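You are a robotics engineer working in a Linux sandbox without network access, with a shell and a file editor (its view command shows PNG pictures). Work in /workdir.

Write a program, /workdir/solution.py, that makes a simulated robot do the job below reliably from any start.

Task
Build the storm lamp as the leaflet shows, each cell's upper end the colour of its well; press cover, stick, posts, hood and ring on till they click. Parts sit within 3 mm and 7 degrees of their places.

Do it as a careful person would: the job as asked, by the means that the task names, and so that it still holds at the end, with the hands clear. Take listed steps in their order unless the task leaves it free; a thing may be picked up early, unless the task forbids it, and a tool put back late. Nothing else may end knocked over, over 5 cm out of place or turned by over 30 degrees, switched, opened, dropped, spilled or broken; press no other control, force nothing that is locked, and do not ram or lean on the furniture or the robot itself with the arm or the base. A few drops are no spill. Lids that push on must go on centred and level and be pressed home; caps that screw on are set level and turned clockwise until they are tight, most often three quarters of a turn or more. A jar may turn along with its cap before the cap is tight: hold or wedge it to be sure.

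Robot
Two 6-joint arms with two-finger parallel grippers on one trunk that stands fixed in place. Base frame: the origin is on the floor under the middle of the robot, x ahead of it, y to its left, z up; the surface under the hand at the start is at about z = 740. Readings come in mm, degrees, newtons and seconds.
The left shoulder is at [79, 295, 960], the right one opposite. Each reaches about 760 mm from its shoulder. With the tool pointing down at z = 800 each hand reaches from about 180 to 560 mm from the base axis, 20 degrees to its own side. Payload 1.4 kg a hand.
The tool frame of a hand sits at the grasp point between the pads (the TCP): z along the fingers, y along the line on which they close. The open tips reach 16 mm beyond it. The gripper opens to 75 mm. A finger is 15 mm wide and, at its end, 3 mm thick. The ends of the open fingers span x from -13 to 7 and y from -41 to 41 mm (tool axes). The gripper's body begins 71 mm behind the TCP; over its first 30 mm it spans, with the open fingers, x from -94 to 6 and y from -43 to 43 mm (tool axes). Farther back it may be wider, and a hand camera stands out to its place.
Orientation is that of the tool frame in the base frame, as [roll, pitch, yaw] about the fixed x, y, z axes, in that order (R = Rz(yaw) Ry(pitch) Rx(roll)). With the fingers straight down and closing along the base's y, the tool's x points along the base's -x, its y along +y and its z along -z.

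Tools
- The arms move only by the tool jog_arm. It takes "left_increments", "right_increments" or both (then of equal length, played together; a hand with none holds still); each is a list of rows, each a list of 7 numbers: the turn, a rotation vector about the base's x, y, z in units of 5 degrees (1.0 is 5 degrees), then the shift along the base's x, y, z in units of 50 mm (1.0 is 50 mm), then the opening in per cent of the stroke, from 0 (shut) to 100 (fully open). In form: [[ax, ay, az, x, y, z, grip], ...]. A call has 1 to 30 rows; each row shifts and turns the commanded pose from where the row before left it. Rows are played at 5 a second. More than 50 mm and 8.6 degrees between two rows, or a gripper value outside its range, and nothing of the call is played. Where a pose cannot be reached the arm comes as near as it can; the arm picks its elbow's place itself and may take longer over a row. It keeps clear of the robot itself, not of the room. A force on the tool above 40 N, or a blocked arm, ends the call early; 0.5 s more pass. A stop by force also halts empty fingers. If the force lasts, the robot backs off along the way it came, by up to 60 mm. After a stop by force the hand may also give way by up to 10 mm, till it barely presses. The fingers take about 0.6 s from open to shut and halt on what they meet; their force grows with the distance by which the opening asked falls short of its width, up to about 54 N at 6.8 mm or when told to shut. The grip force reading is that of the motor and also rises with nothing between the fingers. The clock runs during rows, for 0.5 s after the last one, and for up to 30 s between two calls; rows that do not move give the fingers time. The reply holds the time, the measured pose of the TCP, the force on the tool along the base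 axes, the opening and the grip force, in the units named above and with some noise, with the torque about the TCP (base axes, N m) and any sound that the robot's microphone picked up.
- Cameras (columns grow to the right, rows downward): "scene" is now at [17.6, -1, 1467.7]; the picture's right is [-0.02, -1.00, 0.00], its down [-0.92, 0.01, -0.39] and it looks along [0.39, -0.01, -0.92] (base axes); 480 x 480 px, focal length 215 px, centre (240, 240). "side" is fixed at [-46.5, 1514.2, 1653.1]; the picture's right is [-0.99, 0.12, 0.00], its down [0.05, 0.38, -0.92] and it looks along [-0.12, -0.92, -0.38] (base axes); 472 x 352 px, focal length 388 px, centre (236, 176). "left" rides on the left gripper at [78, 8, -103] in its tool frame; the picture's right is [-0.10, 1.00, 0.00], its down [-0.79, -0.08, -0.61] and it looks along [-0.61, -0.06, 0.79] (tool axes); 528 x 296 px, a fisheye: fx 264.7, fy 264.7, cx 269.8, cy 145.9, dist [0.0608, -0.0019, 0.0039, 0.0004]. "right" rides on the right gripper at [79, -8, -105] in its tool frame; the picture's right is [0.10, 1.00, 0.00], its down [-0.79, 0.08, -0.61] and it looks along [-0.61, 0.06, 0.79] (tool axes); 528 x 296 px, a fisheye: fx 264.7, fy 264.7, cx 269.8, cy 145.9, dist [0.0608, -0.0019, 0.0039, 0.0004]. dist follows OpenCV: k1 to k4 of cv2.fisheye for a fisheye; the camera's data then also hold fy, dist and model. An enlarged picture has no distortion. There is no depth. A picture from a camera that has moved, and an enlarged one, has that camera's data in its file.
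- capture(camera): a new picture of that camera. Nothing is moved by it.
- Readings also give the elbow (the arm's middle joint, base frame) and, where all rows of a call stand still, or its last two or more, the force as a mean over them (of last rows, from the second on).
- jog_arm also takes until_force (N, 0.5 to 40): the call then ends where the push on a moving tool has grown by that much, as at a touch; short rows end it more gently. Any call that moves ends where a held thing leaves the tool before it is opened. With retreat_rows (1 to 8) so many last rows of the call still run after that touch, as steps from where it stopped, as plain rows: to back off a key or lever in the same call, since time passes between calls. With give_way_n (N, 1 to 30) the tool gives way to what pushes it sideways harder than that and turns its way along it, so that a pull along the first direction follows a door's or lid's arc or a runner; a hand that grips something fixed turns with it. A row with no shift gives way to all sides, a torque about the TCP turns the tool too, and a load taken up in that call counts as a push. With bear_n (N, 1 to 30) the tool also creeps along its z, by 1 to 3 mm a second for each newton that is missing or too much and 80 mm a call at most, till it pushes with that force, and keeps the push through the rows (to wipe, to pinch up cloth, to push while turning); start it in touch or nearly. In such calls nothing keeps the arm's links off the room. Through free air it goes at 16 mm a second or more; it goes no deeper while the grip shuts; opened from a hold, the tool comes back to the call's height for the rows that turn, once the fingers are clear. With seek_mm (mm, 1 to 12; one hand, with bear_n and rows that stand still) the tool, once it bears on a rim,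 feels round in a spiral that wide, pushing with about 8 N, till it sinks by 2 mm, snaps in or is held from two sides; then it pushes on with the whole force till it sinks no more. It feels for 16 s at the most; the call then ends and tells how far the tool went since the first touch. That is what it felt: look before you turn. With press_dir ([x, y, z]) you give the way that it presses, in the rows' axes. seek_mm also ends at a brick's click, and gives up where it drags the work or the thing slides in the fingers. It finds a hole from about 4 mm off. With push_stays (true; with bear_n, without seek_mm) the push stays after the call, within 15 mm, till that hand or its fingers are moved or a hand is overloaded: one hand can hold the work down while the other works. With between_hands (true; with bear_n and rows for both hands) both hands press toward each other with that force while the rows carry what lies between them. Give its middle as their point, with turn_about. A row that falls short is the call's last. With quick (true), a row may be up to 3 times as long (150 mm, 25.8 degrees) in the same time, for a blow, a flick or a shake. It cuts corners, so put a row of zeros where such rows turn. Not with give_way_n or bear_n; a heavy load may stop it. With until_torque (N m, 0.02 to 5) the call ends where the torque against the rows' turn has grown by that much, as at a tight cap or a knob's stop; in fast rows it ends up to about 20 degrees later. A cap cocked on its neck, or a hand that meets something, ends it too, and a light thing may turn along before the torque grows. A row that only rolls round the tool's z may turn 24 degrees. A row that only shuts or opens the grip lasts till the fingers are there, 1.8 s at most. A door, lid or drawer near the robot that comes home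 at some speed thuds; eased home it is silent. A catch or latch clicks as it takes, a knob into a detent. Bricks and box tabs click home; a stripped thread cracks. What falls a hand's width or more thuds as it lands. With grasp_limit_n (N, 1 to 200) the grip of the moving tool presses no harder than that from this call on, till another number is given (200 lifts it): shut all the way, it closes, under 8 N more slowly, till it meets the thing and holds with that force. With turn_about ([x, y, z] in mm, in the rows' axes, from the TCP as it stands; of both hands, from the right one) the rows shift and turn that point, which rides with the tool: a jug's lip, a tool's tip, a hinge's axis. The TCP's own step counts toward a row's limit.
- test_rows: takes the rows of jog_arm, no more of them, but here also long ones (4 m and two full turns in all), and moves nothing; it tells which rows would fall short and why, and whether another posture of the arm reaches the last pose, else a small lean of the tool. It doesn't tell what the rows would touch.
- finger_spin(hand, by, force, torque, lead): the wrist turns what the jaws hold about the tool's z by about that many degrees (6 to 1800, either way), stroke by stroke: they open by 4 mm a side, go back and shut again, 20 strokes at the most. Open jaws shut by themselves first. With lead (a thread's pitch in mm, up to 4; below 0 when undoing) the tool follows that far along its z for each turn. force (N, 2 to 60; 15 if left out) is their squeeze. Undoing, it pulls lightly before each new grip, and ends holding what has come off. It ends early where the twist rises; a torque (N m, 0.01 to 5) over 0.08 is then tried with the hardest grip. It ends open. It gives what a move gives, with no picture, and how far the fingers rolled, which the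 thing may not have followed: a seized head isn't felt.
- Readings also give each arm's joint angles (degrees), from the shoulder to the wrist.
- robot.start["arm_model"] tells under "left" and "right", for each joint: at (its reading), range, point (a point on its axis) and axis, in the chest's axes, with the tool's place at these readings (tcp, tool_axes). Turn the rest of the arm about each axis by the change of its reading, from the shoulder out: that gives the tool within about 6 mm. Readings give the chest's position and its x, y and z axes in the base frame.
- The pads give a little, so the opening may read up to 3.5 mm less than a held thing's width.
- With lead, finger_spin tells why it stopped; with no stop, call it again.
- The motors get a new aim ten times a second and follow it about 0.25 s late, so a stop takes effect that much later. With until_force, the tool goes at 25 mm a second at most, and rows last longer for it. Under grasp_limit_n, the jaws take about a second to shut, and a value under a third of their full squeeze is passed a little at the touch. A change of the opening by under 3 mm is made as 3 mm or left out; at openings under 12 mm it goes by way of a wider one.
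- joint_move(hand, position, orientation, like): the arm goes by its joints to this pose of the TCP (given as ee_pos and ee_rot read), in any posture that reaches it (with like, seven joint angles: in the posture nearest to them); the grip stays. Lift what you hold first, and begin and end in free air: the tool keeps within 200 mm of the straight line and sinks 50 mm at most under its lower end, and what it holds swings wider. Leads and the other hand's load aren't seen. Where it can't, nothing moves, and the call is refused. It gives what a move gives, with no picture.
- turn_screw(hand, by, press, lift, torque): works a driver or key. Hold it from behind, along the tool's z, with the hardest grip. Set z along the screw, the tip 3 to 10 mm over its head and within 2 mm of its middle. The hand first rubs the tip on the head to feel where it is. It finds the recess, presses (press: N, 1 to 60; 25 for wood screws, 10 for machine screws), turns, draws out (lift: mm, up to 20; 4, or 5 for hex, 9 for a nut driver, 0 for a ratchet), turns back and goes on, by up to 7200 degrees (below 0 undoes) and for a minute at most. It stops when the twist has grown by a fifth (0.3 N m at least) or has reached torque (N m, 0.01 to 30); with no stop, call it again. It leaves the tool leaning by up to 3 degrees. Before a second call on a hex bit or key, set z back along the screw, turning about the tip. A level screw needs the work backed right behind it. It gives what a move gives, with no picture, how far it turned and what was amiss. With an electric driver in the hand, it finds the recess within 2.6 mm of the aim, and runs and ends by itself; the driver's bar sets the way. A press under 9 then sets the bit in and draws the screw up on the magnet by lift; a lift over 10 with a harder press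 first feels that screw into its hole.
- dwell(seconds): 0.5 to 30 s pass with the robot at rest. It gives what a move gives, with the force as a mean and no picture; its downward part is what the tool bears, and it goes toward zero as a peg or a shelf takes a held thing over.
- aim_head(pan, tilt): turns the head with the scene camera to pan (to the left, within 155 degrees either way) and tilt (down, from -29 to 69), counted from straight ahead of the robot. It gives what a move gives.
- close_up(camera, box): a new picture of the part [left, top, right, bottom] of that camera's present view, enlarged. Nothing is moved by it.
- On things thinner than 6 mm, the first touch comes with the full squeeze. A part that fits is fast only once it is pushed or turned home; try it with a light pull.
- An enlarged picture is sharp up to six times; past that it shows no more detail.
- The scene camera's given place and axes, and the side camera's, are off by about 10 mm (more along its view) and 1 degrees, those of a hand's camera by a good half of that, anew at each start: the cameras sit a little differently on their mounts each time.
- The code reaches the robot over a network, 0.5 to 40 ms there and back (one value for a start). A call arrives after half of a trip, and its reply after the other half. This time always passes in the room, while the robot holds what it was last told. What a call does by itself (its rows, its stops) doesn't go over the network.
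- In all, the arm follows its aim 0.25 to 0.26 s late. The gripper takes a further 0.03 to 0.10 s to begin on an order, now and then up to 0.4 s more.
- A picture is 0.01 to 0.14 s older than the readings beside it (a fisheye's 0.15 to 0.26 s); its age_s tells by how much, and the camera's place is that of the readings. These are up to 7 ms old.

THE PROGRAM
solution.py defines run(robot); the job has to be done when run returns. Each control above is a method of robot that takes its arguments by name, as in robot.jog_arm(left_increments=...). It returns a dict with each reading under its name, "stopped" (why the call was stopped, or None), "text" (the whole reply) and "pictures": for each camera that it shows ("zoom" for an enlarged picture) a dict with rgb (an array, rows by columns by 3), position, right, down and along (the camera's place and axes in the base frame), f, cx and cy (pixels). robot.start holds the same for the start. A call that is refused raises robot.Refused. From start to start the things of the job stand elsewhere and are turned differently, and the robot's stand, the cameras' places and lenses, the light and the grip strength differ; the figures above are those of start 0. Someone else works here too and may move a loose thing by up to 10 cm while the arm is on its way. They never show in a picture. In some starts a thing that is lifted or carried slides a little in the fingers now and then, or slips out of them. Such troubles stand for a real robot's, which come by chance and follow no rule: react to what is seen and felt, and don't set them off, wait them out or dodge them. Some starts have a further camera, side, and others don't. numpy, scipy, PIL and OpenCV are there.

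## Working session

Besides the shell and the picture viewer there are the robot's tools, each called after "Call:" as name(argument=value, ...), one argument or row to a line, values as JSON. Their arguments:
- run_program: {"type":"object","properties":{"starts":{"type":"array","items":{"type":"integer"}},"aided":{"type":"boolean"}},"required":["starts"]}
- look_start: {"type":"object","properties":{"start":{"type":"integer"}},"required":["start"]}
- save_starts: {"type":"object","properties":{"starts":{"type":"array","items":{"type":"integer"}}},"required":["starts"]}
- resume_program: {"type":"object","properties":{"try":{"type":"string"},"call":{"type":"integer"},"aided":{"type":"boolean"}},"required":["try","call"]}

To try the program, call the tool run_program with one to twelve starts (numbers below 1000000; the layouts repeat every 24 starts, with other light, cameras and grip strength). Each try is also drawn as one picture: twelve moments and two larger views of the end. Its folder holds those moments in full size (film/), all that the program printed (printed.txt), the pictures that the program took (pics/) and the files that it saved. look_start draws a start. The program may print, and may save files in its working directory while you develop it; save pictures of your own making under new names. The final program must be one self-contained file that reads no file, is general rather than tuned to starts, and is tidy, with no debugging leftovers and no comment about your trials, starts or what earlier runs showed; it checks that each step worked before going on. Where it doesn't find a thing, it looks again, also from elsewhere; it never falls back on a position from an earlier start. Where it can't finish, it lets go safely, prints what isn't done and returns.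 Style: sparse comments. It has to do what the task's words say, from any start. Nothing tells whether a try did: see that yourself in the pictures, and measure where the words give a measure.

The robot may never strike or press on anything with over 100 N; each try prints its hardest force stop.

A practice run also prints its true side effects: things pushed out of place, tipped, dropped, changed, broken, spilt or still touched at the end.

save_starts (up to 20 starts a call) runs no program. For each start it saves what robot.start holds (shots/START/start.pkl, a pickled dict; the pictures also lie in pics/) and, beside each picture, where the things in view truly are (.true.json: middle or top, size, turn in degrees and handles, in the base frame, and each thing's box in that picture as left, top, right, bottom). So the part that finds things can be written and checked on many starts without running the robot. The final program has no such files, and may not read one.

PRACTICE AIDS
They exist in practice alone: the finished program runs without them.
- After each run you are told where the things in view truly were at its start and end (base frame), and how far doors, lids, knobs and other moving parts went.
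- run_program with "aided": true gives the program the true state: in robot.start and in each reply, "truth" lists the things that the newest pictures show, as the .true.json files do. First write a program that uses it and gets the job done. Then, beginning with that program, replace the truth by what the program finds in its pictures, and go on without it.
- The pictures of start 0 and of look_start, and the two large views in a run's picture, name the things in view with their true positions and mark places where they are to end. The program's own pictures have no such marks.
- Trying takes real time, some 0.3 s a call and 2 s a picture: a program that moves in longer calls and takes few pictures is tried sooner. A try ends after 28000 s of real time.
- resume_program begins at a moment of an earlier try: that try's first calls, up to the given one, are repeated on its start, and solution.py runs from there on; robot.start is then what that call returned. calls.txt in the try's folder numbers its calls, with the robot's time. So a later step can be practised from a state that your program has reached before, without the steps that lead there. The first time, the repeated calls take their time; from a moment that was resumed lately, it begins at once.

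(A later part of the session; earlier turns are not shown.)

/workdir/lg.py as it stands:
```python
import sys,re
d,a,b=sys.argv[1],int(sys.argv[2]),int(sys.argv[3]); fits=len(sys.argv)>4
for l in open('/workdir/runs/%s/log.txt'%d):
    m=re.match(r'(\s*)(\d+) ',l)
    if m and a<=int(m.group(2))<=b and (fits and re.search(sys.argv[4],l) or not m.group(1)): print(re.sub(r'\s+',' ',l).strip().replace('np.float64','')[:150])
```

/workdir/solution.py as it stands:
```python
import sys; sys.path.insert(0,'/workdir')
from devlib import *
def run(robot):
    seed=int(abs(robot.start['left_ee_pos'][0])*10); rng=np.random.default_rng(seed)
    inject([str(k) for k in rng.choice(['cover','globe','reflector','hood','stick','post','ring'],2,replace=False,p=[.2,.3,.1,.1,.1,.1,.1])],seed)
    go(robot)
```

Call:
run_program(
  starts=[88,2,7,13,20,23],
  aided=true,
)

```text
start 88: the program ran to its end; ended at 1299 s after 805 calls; force stops 0; side effects: none; picture: runs/053_start88/film.png
truly, at the start (base frame, mm): lamp base middle [383.0, -112.0, 757.0], turned -87.0 degrees; lamp cell middle [401.0, 169.0, 765.0], turned 6.0 degrees; lamp cell middle [456.0, 159.0, 765.0], turned -80.0 degrees; lamp cell middle [265.0, 20.0, 770.0], turned 90.0 degrees; lamp cell middle [330.0, 20.0, 770.0], turned 90.0 degrees; reflector middle [336.0, -471.0, 753.0], turned 26.0 degrees; clear globe middle [455.0, -431.0, 784.0], turned 81.0 degrees; cell cover middle [266.0, -261.0, 770.0], turned -120.0 degrees; light stick middle [465.0, 100.0, 781.0], turned -90.0 degrees; guard post middle [400.0, 100.0, 798.0], turned -90.0 degrees; guard post middle [400.0, 20.0, 798.0], turned -90.0 degrees; lamp hood middle [436.0, -264.0, 756.0], turned -46.0 degrees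; carrying ring middle [286.0, -53.0, 748.0], turned -131.0 degrees; lamp parts board middle [365.0, 60.0, 749.0], turned -90.0 degrees; storm lamp leaflet middle [624.0, -98.0, 873.0], turned -90.0 degrees; cross divider middle [260.0, 385.0, 782.0], turned -90.0 degrees
truly, at the end (base frame, mm): lamp base middle [380.0, -111.0, 757.0], turned -87.0 degrees; lamp cell middle [362.0, -93.0, 771.0], turned 8.0 degrees; lamp cell middle [401.0, -128.0, 771.0], turned -136.0 degrees; lamp cell middle [399.0, -91.0, 771.0], turned 67.0 degrees; lamp cell middle [364.0, -130.0, 771.0], turned 64.0 degrees; clear globe middle [381.0, -110.0, 851.0], turned 116.0 degrees; cell cover middle [381.0, -111.0, 796.0], turned -86.0 degrees; light stick middle [381.0, -111.0, 850.0], turned -175.0 degrees; guard post middle [378.0, -72.0, 856.0], turned -42.0 degrees; guard post middle [383.0, -151.0, 856.0], turned -41.0 degrees; lamp hood middle [381.0, -111.0, 912.0], turned -86.0 degrees; carrying ring middle [381.0, -111.0, 949.0], turned -86.0 degrees; cross divider middle [364.0, 385.0, 782.0], turned -90.0 degrees; short mould wall middle [420.0, 385.0, 771.0], turned -90.0 degrees; cross divider middle [312.0, 385.0, 782.0], turned -90.0 degrees; short mould wall middle [478.0, 385.0, 771.0], turned -90.0 degrees
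DONE 801
troubles: ['334 TROUBLE the cover is not where it should be', '667 TROUBLE the hood is not where it should be']

start 2: the program ran to its end; ended at 2191 s after 1228 calls; force stops 0; side effects: none; picture: runs/053_start2/film.png
truly, at the start (base frame, mm): lamp base middle [290.0, 1.0, 757.0], turned 1.0 degrees; lamp cell middle [222.0, 307.0, 765.0], turned -135.0 degrees; lamp cell middle [317.0, 296.0, 765.0], turned 71.0 degrees; lamp cell middle [223.0, 123.0, 770.0], turned 92.0 degrees; lamp cell middle [288.0, 125.0, 770.0], turned 92.0 degrees; reflector middle [224.0, -344.0, 753.0], turned 79.0 degrees; clear globe middle [416.0, -261.0, 784.0], turned -140.0 degrees; cell cover middle [230.0, -157.0, 770.0], turned -114.0 degrees; light stick middle [421.0, 209.0, 781.0], turned -88.0 degrees; guard post middle [356.0, 207.0, 798.0], turned -88.0 degrees; guard post middle [358.0, 127.0, 798.0], turned -88.0 degrees; lamp hood middle [371.0, -145.0, 756.0], turned 11.0 degrees; carrying ring middle [396.0, 43.0, 748.0], turned -86.0 degrees; lamp parts board middle [322.0, 166.0, 749.0], turned -88.0 degrees; storm lamp leaflet middle [574.0, 2.0, 873.0], turned -90.0 degrees; cross divider middle [314.0, 485.0, 782.0], turned -90.0 degrees
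truly, at the end (base frame, mm): lamp base middle [289.0, 0.0, 757.0], turned 2.0 degrees; lamp cell middle [271.0, -18.0, 771.0], turned -118.0 degrees; lamp cell middle [307.0, 19.0, 771.0], turned 118.0 degrees; lamp cell middle [309.0, -17.0, 771.0], turned 137.0 degrees; lamp cell middle [270.0, 18.0, 771.0], turned 76.0 degrees; clear globe middle [288.0, 1.0, 851.0], turned -155.0 degrees; cell cover middle [289.0, 1.0, 796.0], turned 1.0 degrees; light stick middle [289.0, 1.0, 850.0], turned -27.0 degrees; guard post middle [356.0, 207.0, 798.0], turned -88.0 degrees; guard post middle [350.0, -57.0, 745.0], turned -49.0 degrees; lamp hood middle [371.0, -145.0, 756.0], turned 11.0 degrees; carrying ring middle [387.0, 39.0, 748.0], turned -132.0 degrees; short mould wall middle [370.0, 485.0, 771.0], turned -90.0 degrees; cross divider middle [314.0, 485.0, 782.0], turned -90.0 degrees; short mould wall middle [428.0, 485.0, 771.0], turned -90.0 degrees; picnic box leaflet middle [589.0, 427.0, 873.0], turned 95.0 degrees
FAILED 1223 the post is not home: the post is not where it should be
troubles: ['154 TROUBLE the right arm was stopped', '166 TROUBLE the right arm was stopped', '474 TROUBLE the globe is not where it should be', '595 TROUBLE the post is not where it should be', '890 TROUBLE the post is not where it should be', '917 TROUBLE the post is not where it should be']

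start 7: the program ran to its end; ended at 1567 s after 990 calls; force stops 0; side effects: none; picture: runs/053_start7/film.png
truly, at the start (base frame, mm): lamp base middle [427.0, -65.0, 757.0], turned -92.0 degrees; lamp cell middle [469.0, 272.0, 765.0], turned -24.0 degrees; lamp cell middle [342.0, -102.0, 765.0], turned 79.0 degrees; lamp cell middle [236.0, 51.0, 770.0], turned 91.0 degrees; lamp cell middle [301.0, 52.0, 770.0], turned 91.0 degrees; reflector middle [298.0, -356.0, 753.0], turned -171.0 degrees; clear globe middle [408.0, -347.0, 784.0], turned 159.0 degrees; cell cover middle [293.0, -203.0, 770.0], turned -134.0 degrees; light stick middle [435.0, 133.0, 781.0], turned -89.0 degrees; guard post middle [370.0, 132.0, 798.0], turned -89.0 degrees; guard post middle [371.0, 52.0, 798.0], turned -89.0 degrees; lamp hood middle [440.0, -195.0, 756.0], turned -40.0 degrees; carrying ring middle [360.0, 246.0, 748.0], turned 167.0 degrees; lamp parts board middle [335.0, 92.0, 749.0], turned -89.0 degrees; storm lamp leaflet middle [624.0, -48.0, 873.0], turned -90.0 degrees; cross divider middle [260.0, 435.0, 782.0], turned -90.0 degrees
truly, at the end (base frame, mm): lamp base middle [426.0, -66.0, 757.0], turned -92.0 degrees; lamp cell middle [444.0, -85.0, 771.0], turned -85.0 degrees; lamp cell middle [408.0, -46.0, 771.0], turned 78.0 degrees; lamp cell middle [407.0, -84.0, 771.0], turned 59.0 degrees; lamp cell middle [445.0, -48.0, 771.0], turned 43.0 degrees; clear globe middle [427.0, -66.0, 851.0], turned 64.0 degrees; cell cover middle [426.0, -66.0, 796.0], turned -92.0 degrees; light stick middle [426.0, -66.0, 850.0], turned -107.0 degrees; guard post middle [428.0, -26.0, 856.0], turned -154.0 degrees; guard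 post middle [425.0, -105.0, 856.0], turned -48.0 degrees; lamp hood middle [426.0, -66.0, 912.0], turned -92.0 degrees; carrying ring middle [426.0, -66.0, 949.0], turned -92.0 degrees; cross divider middle [364.0, 435.0, 782.0], turned -90.0 degrees; short mould wall middle [420.0, 435.0, 771.0], turned -90.0 degrees; cross divider middle [312.0, 435.0, 782.0], turned -90.0 degrees; short mould wall middle [478.0, 435.0, 771.0], turned -90.0 degrees
/tmp/_lamp_1000.py:2206: RuntimeWarning: invalid value encountered in arccos
  self.say("plan", part.kind, cost, arm and arm.side, arm and np.degrees(np.arccos(-(part.place() @ G)[2, 2])))
DONE 985
troubles: ['97 TROUBLE the black cell is not where it should be', '346 TROUBLE the cover is not where it should be', '537 TROUBLE the globe is not where it should be']

start 13: the program ran to its end; ended at 1909 s after 1144 calls; force stops 0; side effects: none; picture: runs/053_start13/film.png
truly, at the start (base frame, mm): lamp base middle [402.0, -92.0, 757.0], turned -70.0 degrees; lamp cell middle [523.0, 184.0, 765.0], turned -13.0 degrees; lamp cell middle [391.0, 203.0, 765.0], turned 43.0 degrees; lamp cell middle [315.0, 20.0, 770.0], turned 90.0 degrees; lamp cell middle [380.0, 20.0, 770.0], turned 90.0 degrees; reflector middle [451.0, -365.0, 753.0], turned 131.0 degrees; clear globe middle [470.0, -464.0, 784.0], turned 63.0 degrees; cell cover middle [343.0, -234.0, 770.0], turned -135.0 degrees; light stick middle [515.0, 100.0, 781.0], turned -90.0 degrees; guard post middle [450.0, 100.0, 798.0], turned -90.0 degrees; guard post middle [450.0, 20.0, 798.0], turned -90.0 degrees; lamp hood middle [474.0, -218.0, 756.0], turned -4.0 degrees; carrying ring middle [527.0, -107.0, 748.0], turned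 27.0 degrees; cross divider middle [310.0, 385.0, 782.0], turned -90.0 degrees; cross divider middle [362.0, 385.0, 782.0], turned -90.0 degrees; cross divider middle [414.0, 385.0, 782.0], turned -90.0 degrees
truly, at the end (base frame, mm): lamp base middle [396.0, -93.0, 757.0], turned -70.0 degrees; lamp cell middle [373.0, -82.0, 771.0], turned -66.0 degrees; lamp cell middle [421.0, -104.0, 771.0], turned -27.0 degrees; lamp cell middle [409.0, -69.0, 771.0], turned 66.0 degrees; lamp cell middle [387.0, -116.0, 771.0], turned 66.0 degrees; reflector middle [398.0, -93.0, 819.0], turned 167.0 degrees; clear globe middle [398.0, -93.0, 851.0], turned 92.0 degrees; cell cover middle [397.0, -93.0, 796.0], turned -69.0 degrees; light stick middle [397.0, -93.0, 850.0], turned -113.0 degrees; guard post middle [383.0, -56.0, 856.0], turned -129.0 degrees; guard post middle [411.0, -129.0, 856.0], turned -9.0 degrees; lamp hood middle [397.0, -93.0, 912.0], turned -69.0 degrees; carrying ring middle [397.0, -93.0, 949.0], turned -69.0 degrees; cross divider middle [362.0, 385.0, 782.0], turned -90.0 degrees; cross divider middle [414.0, 385.0, 782.0], turned -90.0 degrees; cross divider middle [310.0, 385.0, 782.0], turned -90.0 degrees
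/tmp/_lamp_1000.py:2206: RuntimeWarning: invalid value encountered in arccos
  self.say("plan", part.kind, cost, arm and arm.side, arm and np.degrees(np.arccos(-(part.place() @ G)[2, 2])))
DONE 1139
troubles: ['481 TROUBLE the globe is not where it should be', '702 TROUBLE the hood is not where it should be', '784 TROUBLE the ring is not where it should be', '851 TROUBLE the ring was not handed over', '906 TROUBLE the ring was not handed over', '933 TROUBLE the ring was not handed over']

start 20: the program ran to its end; ended at 1298 s after 825 calls; force stops 0; side effects: none; picture: runs/053_start20/film.png
truly, at the start (base frame, mm): lamp base middle [413.0, -40.0, 757.0], turned -70.0 degrees; lamp cell middle [284.0, 2.0, 765.0], turned -119.0 degrees; lamp cell middle [496.0, 205.0, 765.0], turned -44.0 degrees; lamp cell middle [265.0, 70.0, 770.0], turned 90.0 degrees; lamp cell middle [330.0, 70.0, 770.0], turned 90.0 degrees; reflector middle [374.0, -324.0, 753.0], turned 87.0 degrees; clear globe middle [476.0, -385.0, 784.0], turned -76.0 degrees; cell cover middle [296.0, -201.0, 770.0], turned -150.0 degrees; light stick middle [465.0, 150.0, 781.0], turned -90.0 degrees; guard post middle [400.0, 150.0, 798.0], turned -90.0 degrees; guard post middle [400.0, 70.0, 798.0], turned -90.0 degrees; lamp hood middle [446.0, -193.0, 756.0], turned -67.0 degrees; carrying ring middle [375.0, 243.0, 748.0], turned 132.0 degrees; cross divider middle [260.0, 435.0, 782.0], turned -90.0 degrees; cross divider middle [312.0, 435.0, 782.0], turned -90.0 degrees; cross divider middle [364.0, 435.0, 782.0], turned -90.0 degrees
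truly, at the end (base frame, mm): lamp base middle [412.0, -40.0, 757.0], turned -70.0 degrees; lamp cell middle [389.0, -28.0, 771.0], turned -114.0 degrees; lamp cell middle [437.0, -50.0, 771.0], turned -138.0 degrees; lamp cell middle [424.0, -15.0, 771.0], turned 95.0 degrees; lamp cell middle [402.0, -63.0, 771.0], turned 66.0 degrees; reflector middle [413.0, -40.0, 819.0], turned 145.0 degrees; clear globe middle [414.0, -40.0, 851.0], turned -26.0 degrees; cell cover middle [413.0, -39.0, 796.0], turned -70.0 degrees; guard post middle [399.0, -2.0, 856.0], turned -130.0 degrees; guard post middle [427.0, -77.0, 856.0], turned -25.0 degrees; lamp hood middle [413.0, -39.0, 912.0], turned -70.0 degrees; carrying ring middle [413.0, -39.0, 949.0], turned -70.0 degrees; cross divider middle [364.0, 435.0, 782.0], turned -90.0 degrees; short mould wall middle [420.0, 435.0, 771.0], turned -90.0 degrees; cross divider middle [312.0, 435.0, 782.0], turned -90.0 degrees; short mould wall middle [478.0, 435.0, 771.0], turned -90.0 degrees
DONE 820
troubles: ['202 TROUBLE the red cell is not where it should be', '453 TROUBLE the reflector is not where it should be', '694 TROUBLE the hood is not where it should be']

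start 23: the program ran to its end; ended at 1317 s after 857 calls; force stops 0; side effects: none; picture: runs/053_start23/film.png
truly, at the start (base frame, mm): lamp base middle [535.0, -54.0, 757.0], turned -18.0 degrees; lamp cell middle [345.0, -48.0, 765.0], turned 23.0 degrees; lamp cell middle [415.0, -55.0, 765.0], turned 78.0 degrees; lamp cell middle [375.0, 57.0, 770.0], turned 89.0 degrees; lamp cell middle [440.0, 56.0, 770.0], turned 89.0 degrees; reflector middle [517.0, -395.0, 753.0], turned -151.0 degrees; clear globe middle [429.0, -350.0, 784.0], turned -102.0 degrees; cell cover middle [368.0, -199.0, 770.0], turned -131.0 degrees; light stick middle [576.0, 133.0, 781.0], turned -91.0 degrees; guard post middle [511.0, 135.0, 798.0], turned -91.0 degrees; guard post middle [510.0, 55.0, 798.0], turned -91.0 degrees; lamp hood middle [532.0, -210.0, 756.0], turned -33.0 degrees; carrying ring middle [470.0, 243.0, 748.0], turned 28.0 degrees; lamp parts board middle [476.0, 95.0, 749.0], turned -91.0 degrees; cross divider middle [360.0, 435.0, 782.0], turned -90.0 degrees; cross divider middle [412.0, 435.0, 782.0], turned -90.0 degrees
truly, at the end (base frame, mm): lamp base middle [531.0, -55.0, 757.0], turned -18.0 degrees; lamp cell middle [555.0, -42.0, 771.0], turned 4.0 degrees; lamp cell middle [508.0, -66.0, 771.0], turned 75.0 degrees; lamp cell middle [543.0, -77.0, 771.0], turned 72.0 degrees; lamp cell middle [520.0, -31.0, 771.0], turned 86.0 degrees; reflector middle [531.0, -54.0, 819.0], turned -78.0 degrees; clear globe middle [531.0, -55.0, 851.0], turned -119.0 degrees; cell cover middle [532.0, -54.0, 796.0], turned -18.0 degrees; light stick middle [532.0, -54.0, 850.0], turned -133.0 degrees; guard post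 middle [494.0, -42.0, 856.0], turned -93.0 degrees; guard post middle [569.0, -66.0, 856.0], turned -123.0 degrees; lamp hood middle [532.0, -54.0, 912.0], turned -18.0 degrees; carrying ring middle [532.0, -54.0, 949.0], turned -18.0 degrees; cross divider middle [360.0, 435.0, 782.0], turned -90.0 degrees; cross divider middle [412.0, 435.0, 782.0], turned -90.0 degrees; cross divider middle [464.0, 435.0, 782.0], turned -90.0 degrees
DONE 853
troubles: ['339 TROUBLE the stick is not where it should be', '474 TROUBLE the globe is not where it should be']
```

```bash
cd /workdir && cp final_c.py solution.py; awk '$1>=585 || /^ /' runs/053_start2/log.txt | grep -v "^   \| view \| pin " | sed 's/np.float64//g' | cut -c1-135 | awk '$1>=585' | head -75
```

```text
589 width 8.50
593 INJECT drop post [365.  99. 786.]
595 TROUBLE the post is not where it should be
603 find post [364.8  98.9] 0.08 [485.8 207.1 740. ] 0.00 0.38 [376.5 199.9 889.7] 23.47
617 find post [390. 200.] 0.31 [375.3  95.2 740. ] 0.00 0.33 [461.5 111.1 780.2] 64.54
620 inspect post [(0.17)] post
625 inspect post [(0.19), (0.1)] post
630 inspect post [] None
635 inspect post [] None
653 find post [390.  40.] 0.24 [380.6  99.5 740. ] 0.00 0.40 [444.6 -19.9 786.4] 72.95
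669 find post [230.  40.] 0.11 [217.5  -2.7 745. ] 90.00 0.36 [350.2  82.2 733.9] 26.97
685 find post [230. 200.] 0.26 [243.5 225.2 763. ] 90.00 0.27 [307.4 238.5 780.3] 76.81
688 find post [550.  40.] 0.24 [490.9  77.2 745. ] 90.00 0.29 [577.6 -48.7 743.3] 47.39
701 find post [550. 200.] 0.16 [683.7 157.6 745. ] 90.00 0.27 [633.7 239.3 735.9] 49.87
706 find post [ 390. -120.] 0.20 [ 491.6 -172.6  745. ] 90.00 0.34 [ 316.1 -171.3  809.1] 20.23
720 find post [ 230. -120.] 0.16 [257.6 -31.2 740. ] 0.00 0.27 [ 278.9 -132.5  905.3] 48.14
727 find post [ 550. -120.] 0.23 [ 487.5 -212.7  745. ] 90.00 0.23 [481.9  13.3 763. ] 47.69
728 find post [ 550. -280.] 0.22 [ 484.2 -210.6  745. ] 90.00 0.23 [ 496.2 -149.9  729.5] 57.86
731 find post [390. 360.] 0.19 [378.8 400.1 745. ] 90.00 0.31 [434.2 348.5 793.4] 73.82
743 find post [230. 360.] 0.31 [291.1 408.7 745. ] 90.00 0.33 [291.3 395.6 765.4] 93.20
746 inspect post [(0.23), (0.22)] post
749 inspect post [(0.19), (0.18)] post
752 inspect post [(0.19), (0.17)] post
755 inspect post [(0.19), (0.18)] post
764 find post [550. 360.] 0.17 [489.4 409.2 745. ] 90.00 0.40 [470.8 433.5 710.3] 45.94
776 find post [ 390. -280.] 0.19 [ 487.6 -220.6  745. ] 90.00 0.27 [ 300.6 -186.   718.6] 3.46
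779 find post [ 230. -280.] 0.15 [ 158.6 -275.1  745. ] 90.00 0.23 [ 169.3 -173.4  827.6] 92.31
780 find post [ 390. -440.] 0.07 [ 486.1 -319.3  740. ] 0.00 0.28 [ 422.2 -430.9  796.3] 70.41
789 find post [ 230. -440.] 0.18 [ 155.1 -478.5  740. ] 0.00 0.15 [ 142.  -554.2  772.5] 89.80
792 find post [ 550. -440.] 0.11 [ 597.7 -340.5  745. ] 90.00 0.14 [ 663.8 -367.   766.2] 42.14
796 find post [364.8  98.9] 0.23 [366.6 111.  740. ] 0.00 0.35 [402.1  93.  844. ] 64.03
809 find post [340. 110.] 0.25 [364.5 113.3 749. ] 0.00 0.31 [302.3 249.9 822.3] 68.45
818 find post [500. 110.] 0.20 [497.5  35.2 745. ] 90.00 0.43 [609.8  44.3 745.1] 50.03
833 find post [340. -50.] 0.09 [401.6 -60.2 745. ] 90.00 0.34 [253.9  -9.  798.1] 36.60
851 find post [340. 270.] 0.23 [388.8 229.8 763. ] 90.00 0.31 [292.5 257.2 773.9] 73.15
860 find post [180. 110.] 0.20 [146.1 172.9 745. ] 90.00 0.27 [138.2 217.9 735.3] 60.76
875 find post [500. -50.] 0.33 [491.4  42.7 745. ] 90.00 0.34 [510.9 -28.9 706.1] 52.20
880 inspect post [(0.21), (0.21)] post
885 inspect post [(0.22), (0.21)] post
890 inspect post [(0.28), (0.28)] post
890 plan post inf None None
890 TROUBLE the post is not where it should be
896 find post [492.2  51.4] 0.23 [493.3  58.3 745. ] 90.00 0.28 [605.1 -53.  735.7] 51.64
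911 plan post 1.19 left 49.58
917 TROUBLE the post is not where it should be
923 find post [574.8 -75.6] 0.22 [ 591.1 -145.2  745. ] 90.00 0.23 [614.8 -59.1 724.4] 41.19
924 find post [550.  40.] 0.16 [491.9  65.9 745. ] 90.00 0.28 [595.1  68.7 724.8] 41.97
937 find post [ 550. -120.] 0.25 [ 585.9 -134.8  745. ] 90.00 0.26 [614.3 -90.8 704.3] 38.70
938 find post [ 230. -280.] 0.12 [ 138.3 -297.3  745. ] 90.00 0.21 [ 164.8 -253.3  775.2] 94.30
941 find post [ 390. -120.] 0.20 [ 495.1 -119.8  745. ] 90.00 0.33 [ 381.9 -207.4  721.7] 40.80
953 find post [ 550. -280.] 0.20 [ 489.1 -135.9  745. ] 90.00 0.21 [ 510.7 -159.8  707.6] 48.53
954 find post [ 550. -440.] 0.16 [ 521.1 -319.3  745. ] 90.00 0.15 [ 540.5 -320.6  733.8] 68.18
957 find post [390.  40.] 0.28 [371.4  97.1 740. ] 0.00 0.35 [435.  124.4 806.8] 45.68
960 inspect post [(0.26), (0.21)] post
965 inspect post [(0.17)] post
970 inspect post [(0.22), (0.12)] post
975 inspect post [(0.16)] post
993 find post [ 390. -280.] 0.19 [ 490.6 -117.3  745. ] 90.00 0.37 [ 337.7 -146.5  737. ] 44.86
1002 find post [ 390. -440.] 0.14 [ 470.3 -413.7  745. ] 90.00 0.19 [ 412.9 -384.9  828.6] 94.74
1005 find post [550. 200.] 0.22 [492.3 202.2 745. ] 90.00 0.25 [495.1 103.3 735.7] 94.46
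1006 find post [230.  40.] 0.21 [349.9   5.7 740. ] 0.00 0.27 [198.4 -35.9 809. ] 42.36
1009 find post [390. 200.] 0.25 [366.5 231.2 763. ] 90.00 0.25 [375.8 236.1 753.2] 72.44
1012 find post [ 230. -120.] 0.13 [247.  -50.7 745. ] 90.00 0.28 [286.6 -20.8 783.4] 43.76
1023 find post [550. 360.] 0.15 [502.3 402.3 745. ] 90.00 0.27 [473.9 407.5 747.5] 51.69
1024 find post [390. 360.] 0.22 [285.7 409.  745. ] 90.00 0.30 [379.3 398.3 759. ] 49.92
1033 find post [230. 200.] 0.30 [196.  179.6 745. ] 90.00 0.28 [198.8 229.7 740.2] 82.35
1036 inspect post [(0.08), (0.08)] post
1041 inspect post [] None
1046 inspect post [] None
1049 inspect post [(0.18), (0.18)] post
1065 find post [ 230. -440.] 0.16 [ 151.1 -465.7  740. ] 0.00 0.22 [ 360.  -430.   732.8] 12.45
1068 find post [230. 360.] 0.19 [261.  451.3 740. ] 0.00 0.31 [194.4 242.9 750.6] 48.95
1080 find post [574.8 -75.6] 0.29 [ 492.5 -125.6  745. ] 90.00 0.39 [ 577.5 -187.2  756.2] 55.37
1100 inspect post [(0.3), (0.27)] post
1100 plan post 3.61 right 0.00
```

```bash
cd /workdir && python lg.py 053_start13 780 965 | grep -v " view \| hand \| board " | cut -c1-110 | grep -v "^ *[0-9]* [lr] \(cover\|hood\|globe\|post\|base\|stick\|refl\)" | head -70
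```

```text
784 TRUTH carrying ring [513.0, -80.0, 750.0] 89
784 width 14.80
784 TROUBLE the ring is not where it should be
792 find ring [512.4 -71.5] 0.34 [526.9 -46. 754.2] 100.60 0.49 [528.8 -42.8 752.3] 102.74
795 pin ring 1 [527.9 -44.8 752.9] 101.27
801 pin ring 1 [527.9 -44.8 752.9] 101.27
807 pin ring 2 [526.9 -43.7 753.7] 101.03
807 plan ring 7.42 left 30.95
823 width 18.80
825 plan pass 8.89 right 17.96 [ 410. -68.7 1037. ]
849 width 0.00
851 TROUBLE the ring was not handed over
858 TRUTH carrying ring [415.0, 185.0, 784.0] 101
866 plan ring 3.40 left nan
877 width 19.10
879 plan pass 6.98 right 20.00 [351.4 131.8 963.5]
881 TRUTH carrying ring [343.0, 160.0, 784.0] 95
904 width 0.00
906 TROUBLE the ring was not handed over
908 plan pass 6.68 right 20.00 [285.6 115.5 956.2]
931 width 0.00
933 TROUBLE the ring was not handed over
939 TRUTH carrying ring [403.0, 174.0, 792.0] 100
947 plan ring 3.37 left 0.00
961 width 19.10
963 plan pass 9.07 right 10.00 [248.9 77.7 909.7]
```

```bash
cd /workdir && ls && cmp solution.py final_c.py; diff final_c.py final_d.py; ls runs | tail
```

```text
__pycache__
b1.py
b2.py
b3.py
b4.py
cal.pkl
cal1.py
cal2.py
d1.py
d2.py
d3.py
d4.py
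d5.py
dev0.py
dev1.py
dev2.py
dev_solution.py
devlib.py
e1.py
e2.py
ed.py
f1.py
f2.py
f3.py
fallback_039.py
final_a.py
final_b.py
final_c.py
final_d.py
fit0.py
g1.py
g2.py
g3.py
g4.py
g5.py
g6.py
g7.py
g8.py
g9.py
geo.py
id1.py
id2.py
kin.py
lay.py
lg.py
lib.py
lint.py
log.txt
ls2.py
m.png
mk.py
mock.py
mont.py
pics
plot.py
probe_solution.py
ps.py
push_solution.py
q1.py
q10.py
q11.py
q12.py
q13.py
q14.py
q2.py
q3.py
q4.py
q5.py
q6.py
q7.py
q8.py
q9.py
r1.py
runs
sc.py
sc2.py
shift_solution.py
shots
solution.py
src
src_bak10
src_bak11
src_bak9
st.py
start0
survey.pkl
t1.py
t10.py
t11.py
t12.py
t13.py
t2.py
t3.py
t4.py
t5.py
t6.py
t7.py
t8.py
t9.py
ty.py
ty2.py
ty3.py
u1.py
u2.py
u3.py
u4.py
u5.py
567c567
<         edges = Edges(pic, shape, sight.T, others, spacing)
---
>         edges = Edges(pic, shape, sight.T, others, spacing / 3 if shape.size < 10 else spacing)
1578,1579c1578,1582
<     def recognise(self, pic, spot, part, heights):
<         """Whether a missing part is near a spot: standing, lying, or fallen onto something at one of these heights."""
---
>     def recognise(self, pic, spot, part, heights, wary):
>         """Whether a missing part is near a spot: standing, lying, or fallen onto something at one of these heights.
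> 
>         While wary, a fit counts less beyond the parts' area, where the leaflets' lines mimic many things.
>         """
1583,1585c1586,1588
<         def resting(spot, span):
<             finds = [(merit, T) for rest in rests for merit, _, T in self.sightings(pic, spot, kind, rest, others, span)
<                      if not self.taken(kind, T, part)]
---
>         def best(finds):
>             finds = [(merit * (0.7 if wary and apply(T, part.shape.middle)[0] > self.area[:, 0].max() else 1), T)
>                      for merit, T in finds]
1587a1591,1594
>         def resting(spot, span):
>             finds = [find for rest in rests for find in self.sightings(pic, spot, kind, rest, others, span)]
>             return best((merit, T) for merit, _, T in finds if not self.taken(kind, T, part))
> 
1589,1590c1596,1597
<         fallen = self.strays(pic, spot, kind, heights)[:1] if merit < 0.4 and kind not in ("board", "base") else []
<         for _, S in fallen:
---
>         worth, S = best(self.strays(pic, spot, kind, heights) if merit < 0.4 and kind not in ("board", "base") else ())
>         if S is not None:
1592,1593c1599
<         fallen = [(worth, S) for worth, S in fallen if worth > 0.27]
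<         if any(0.8 * worth > merit and self.pin_down(part, S) for worth, S in fallen):
---
>         if worth > max(0.27, 1.25 * merit) and self.pin_down(part, S):
1597c1603,1604
<             if self.inspect(part):
---
>             featureless = kind == "globe" and lies(kind, T)
>             if self.inspect(part) and (not featureless or self.pin_down(part, part.place())):
1599c1606
<         return any(0.8 * worth <= merit and self.pin_down(part, S) for worth, S in fallen)
---
>         return 0.27 < worth <= 1.25 * merit and self.pin_down(part, S)
1613c1620
<                     if self.recognise(pic, spot, part, np.arange(TABLE + 5, highest + 25, 40)):
---
>                     if self.recognise(pic, spot, part, np.arange(TABLE + 5, highest + 25, 40), not attempt):
050_start96
050_start97
051_start91
052_start91
053_start13
053_start2
053_start20
053_start23
053_start7
053_start88
```

```bash
cd /workdir; wc -l src/*
```

```text
   102 src/a_math.py
   127 src/b_shape.py
   150 src/c_parts.py
   207 src/d_vision.py
    85 src/e_world.py
   258 src/f_arm.py
   237 src/g_room.py
   149 src/h_eyes.py
   328 src/i_find.py
   370 src/j_job.py
   351 src/k_lamp.py
  2364 total
```

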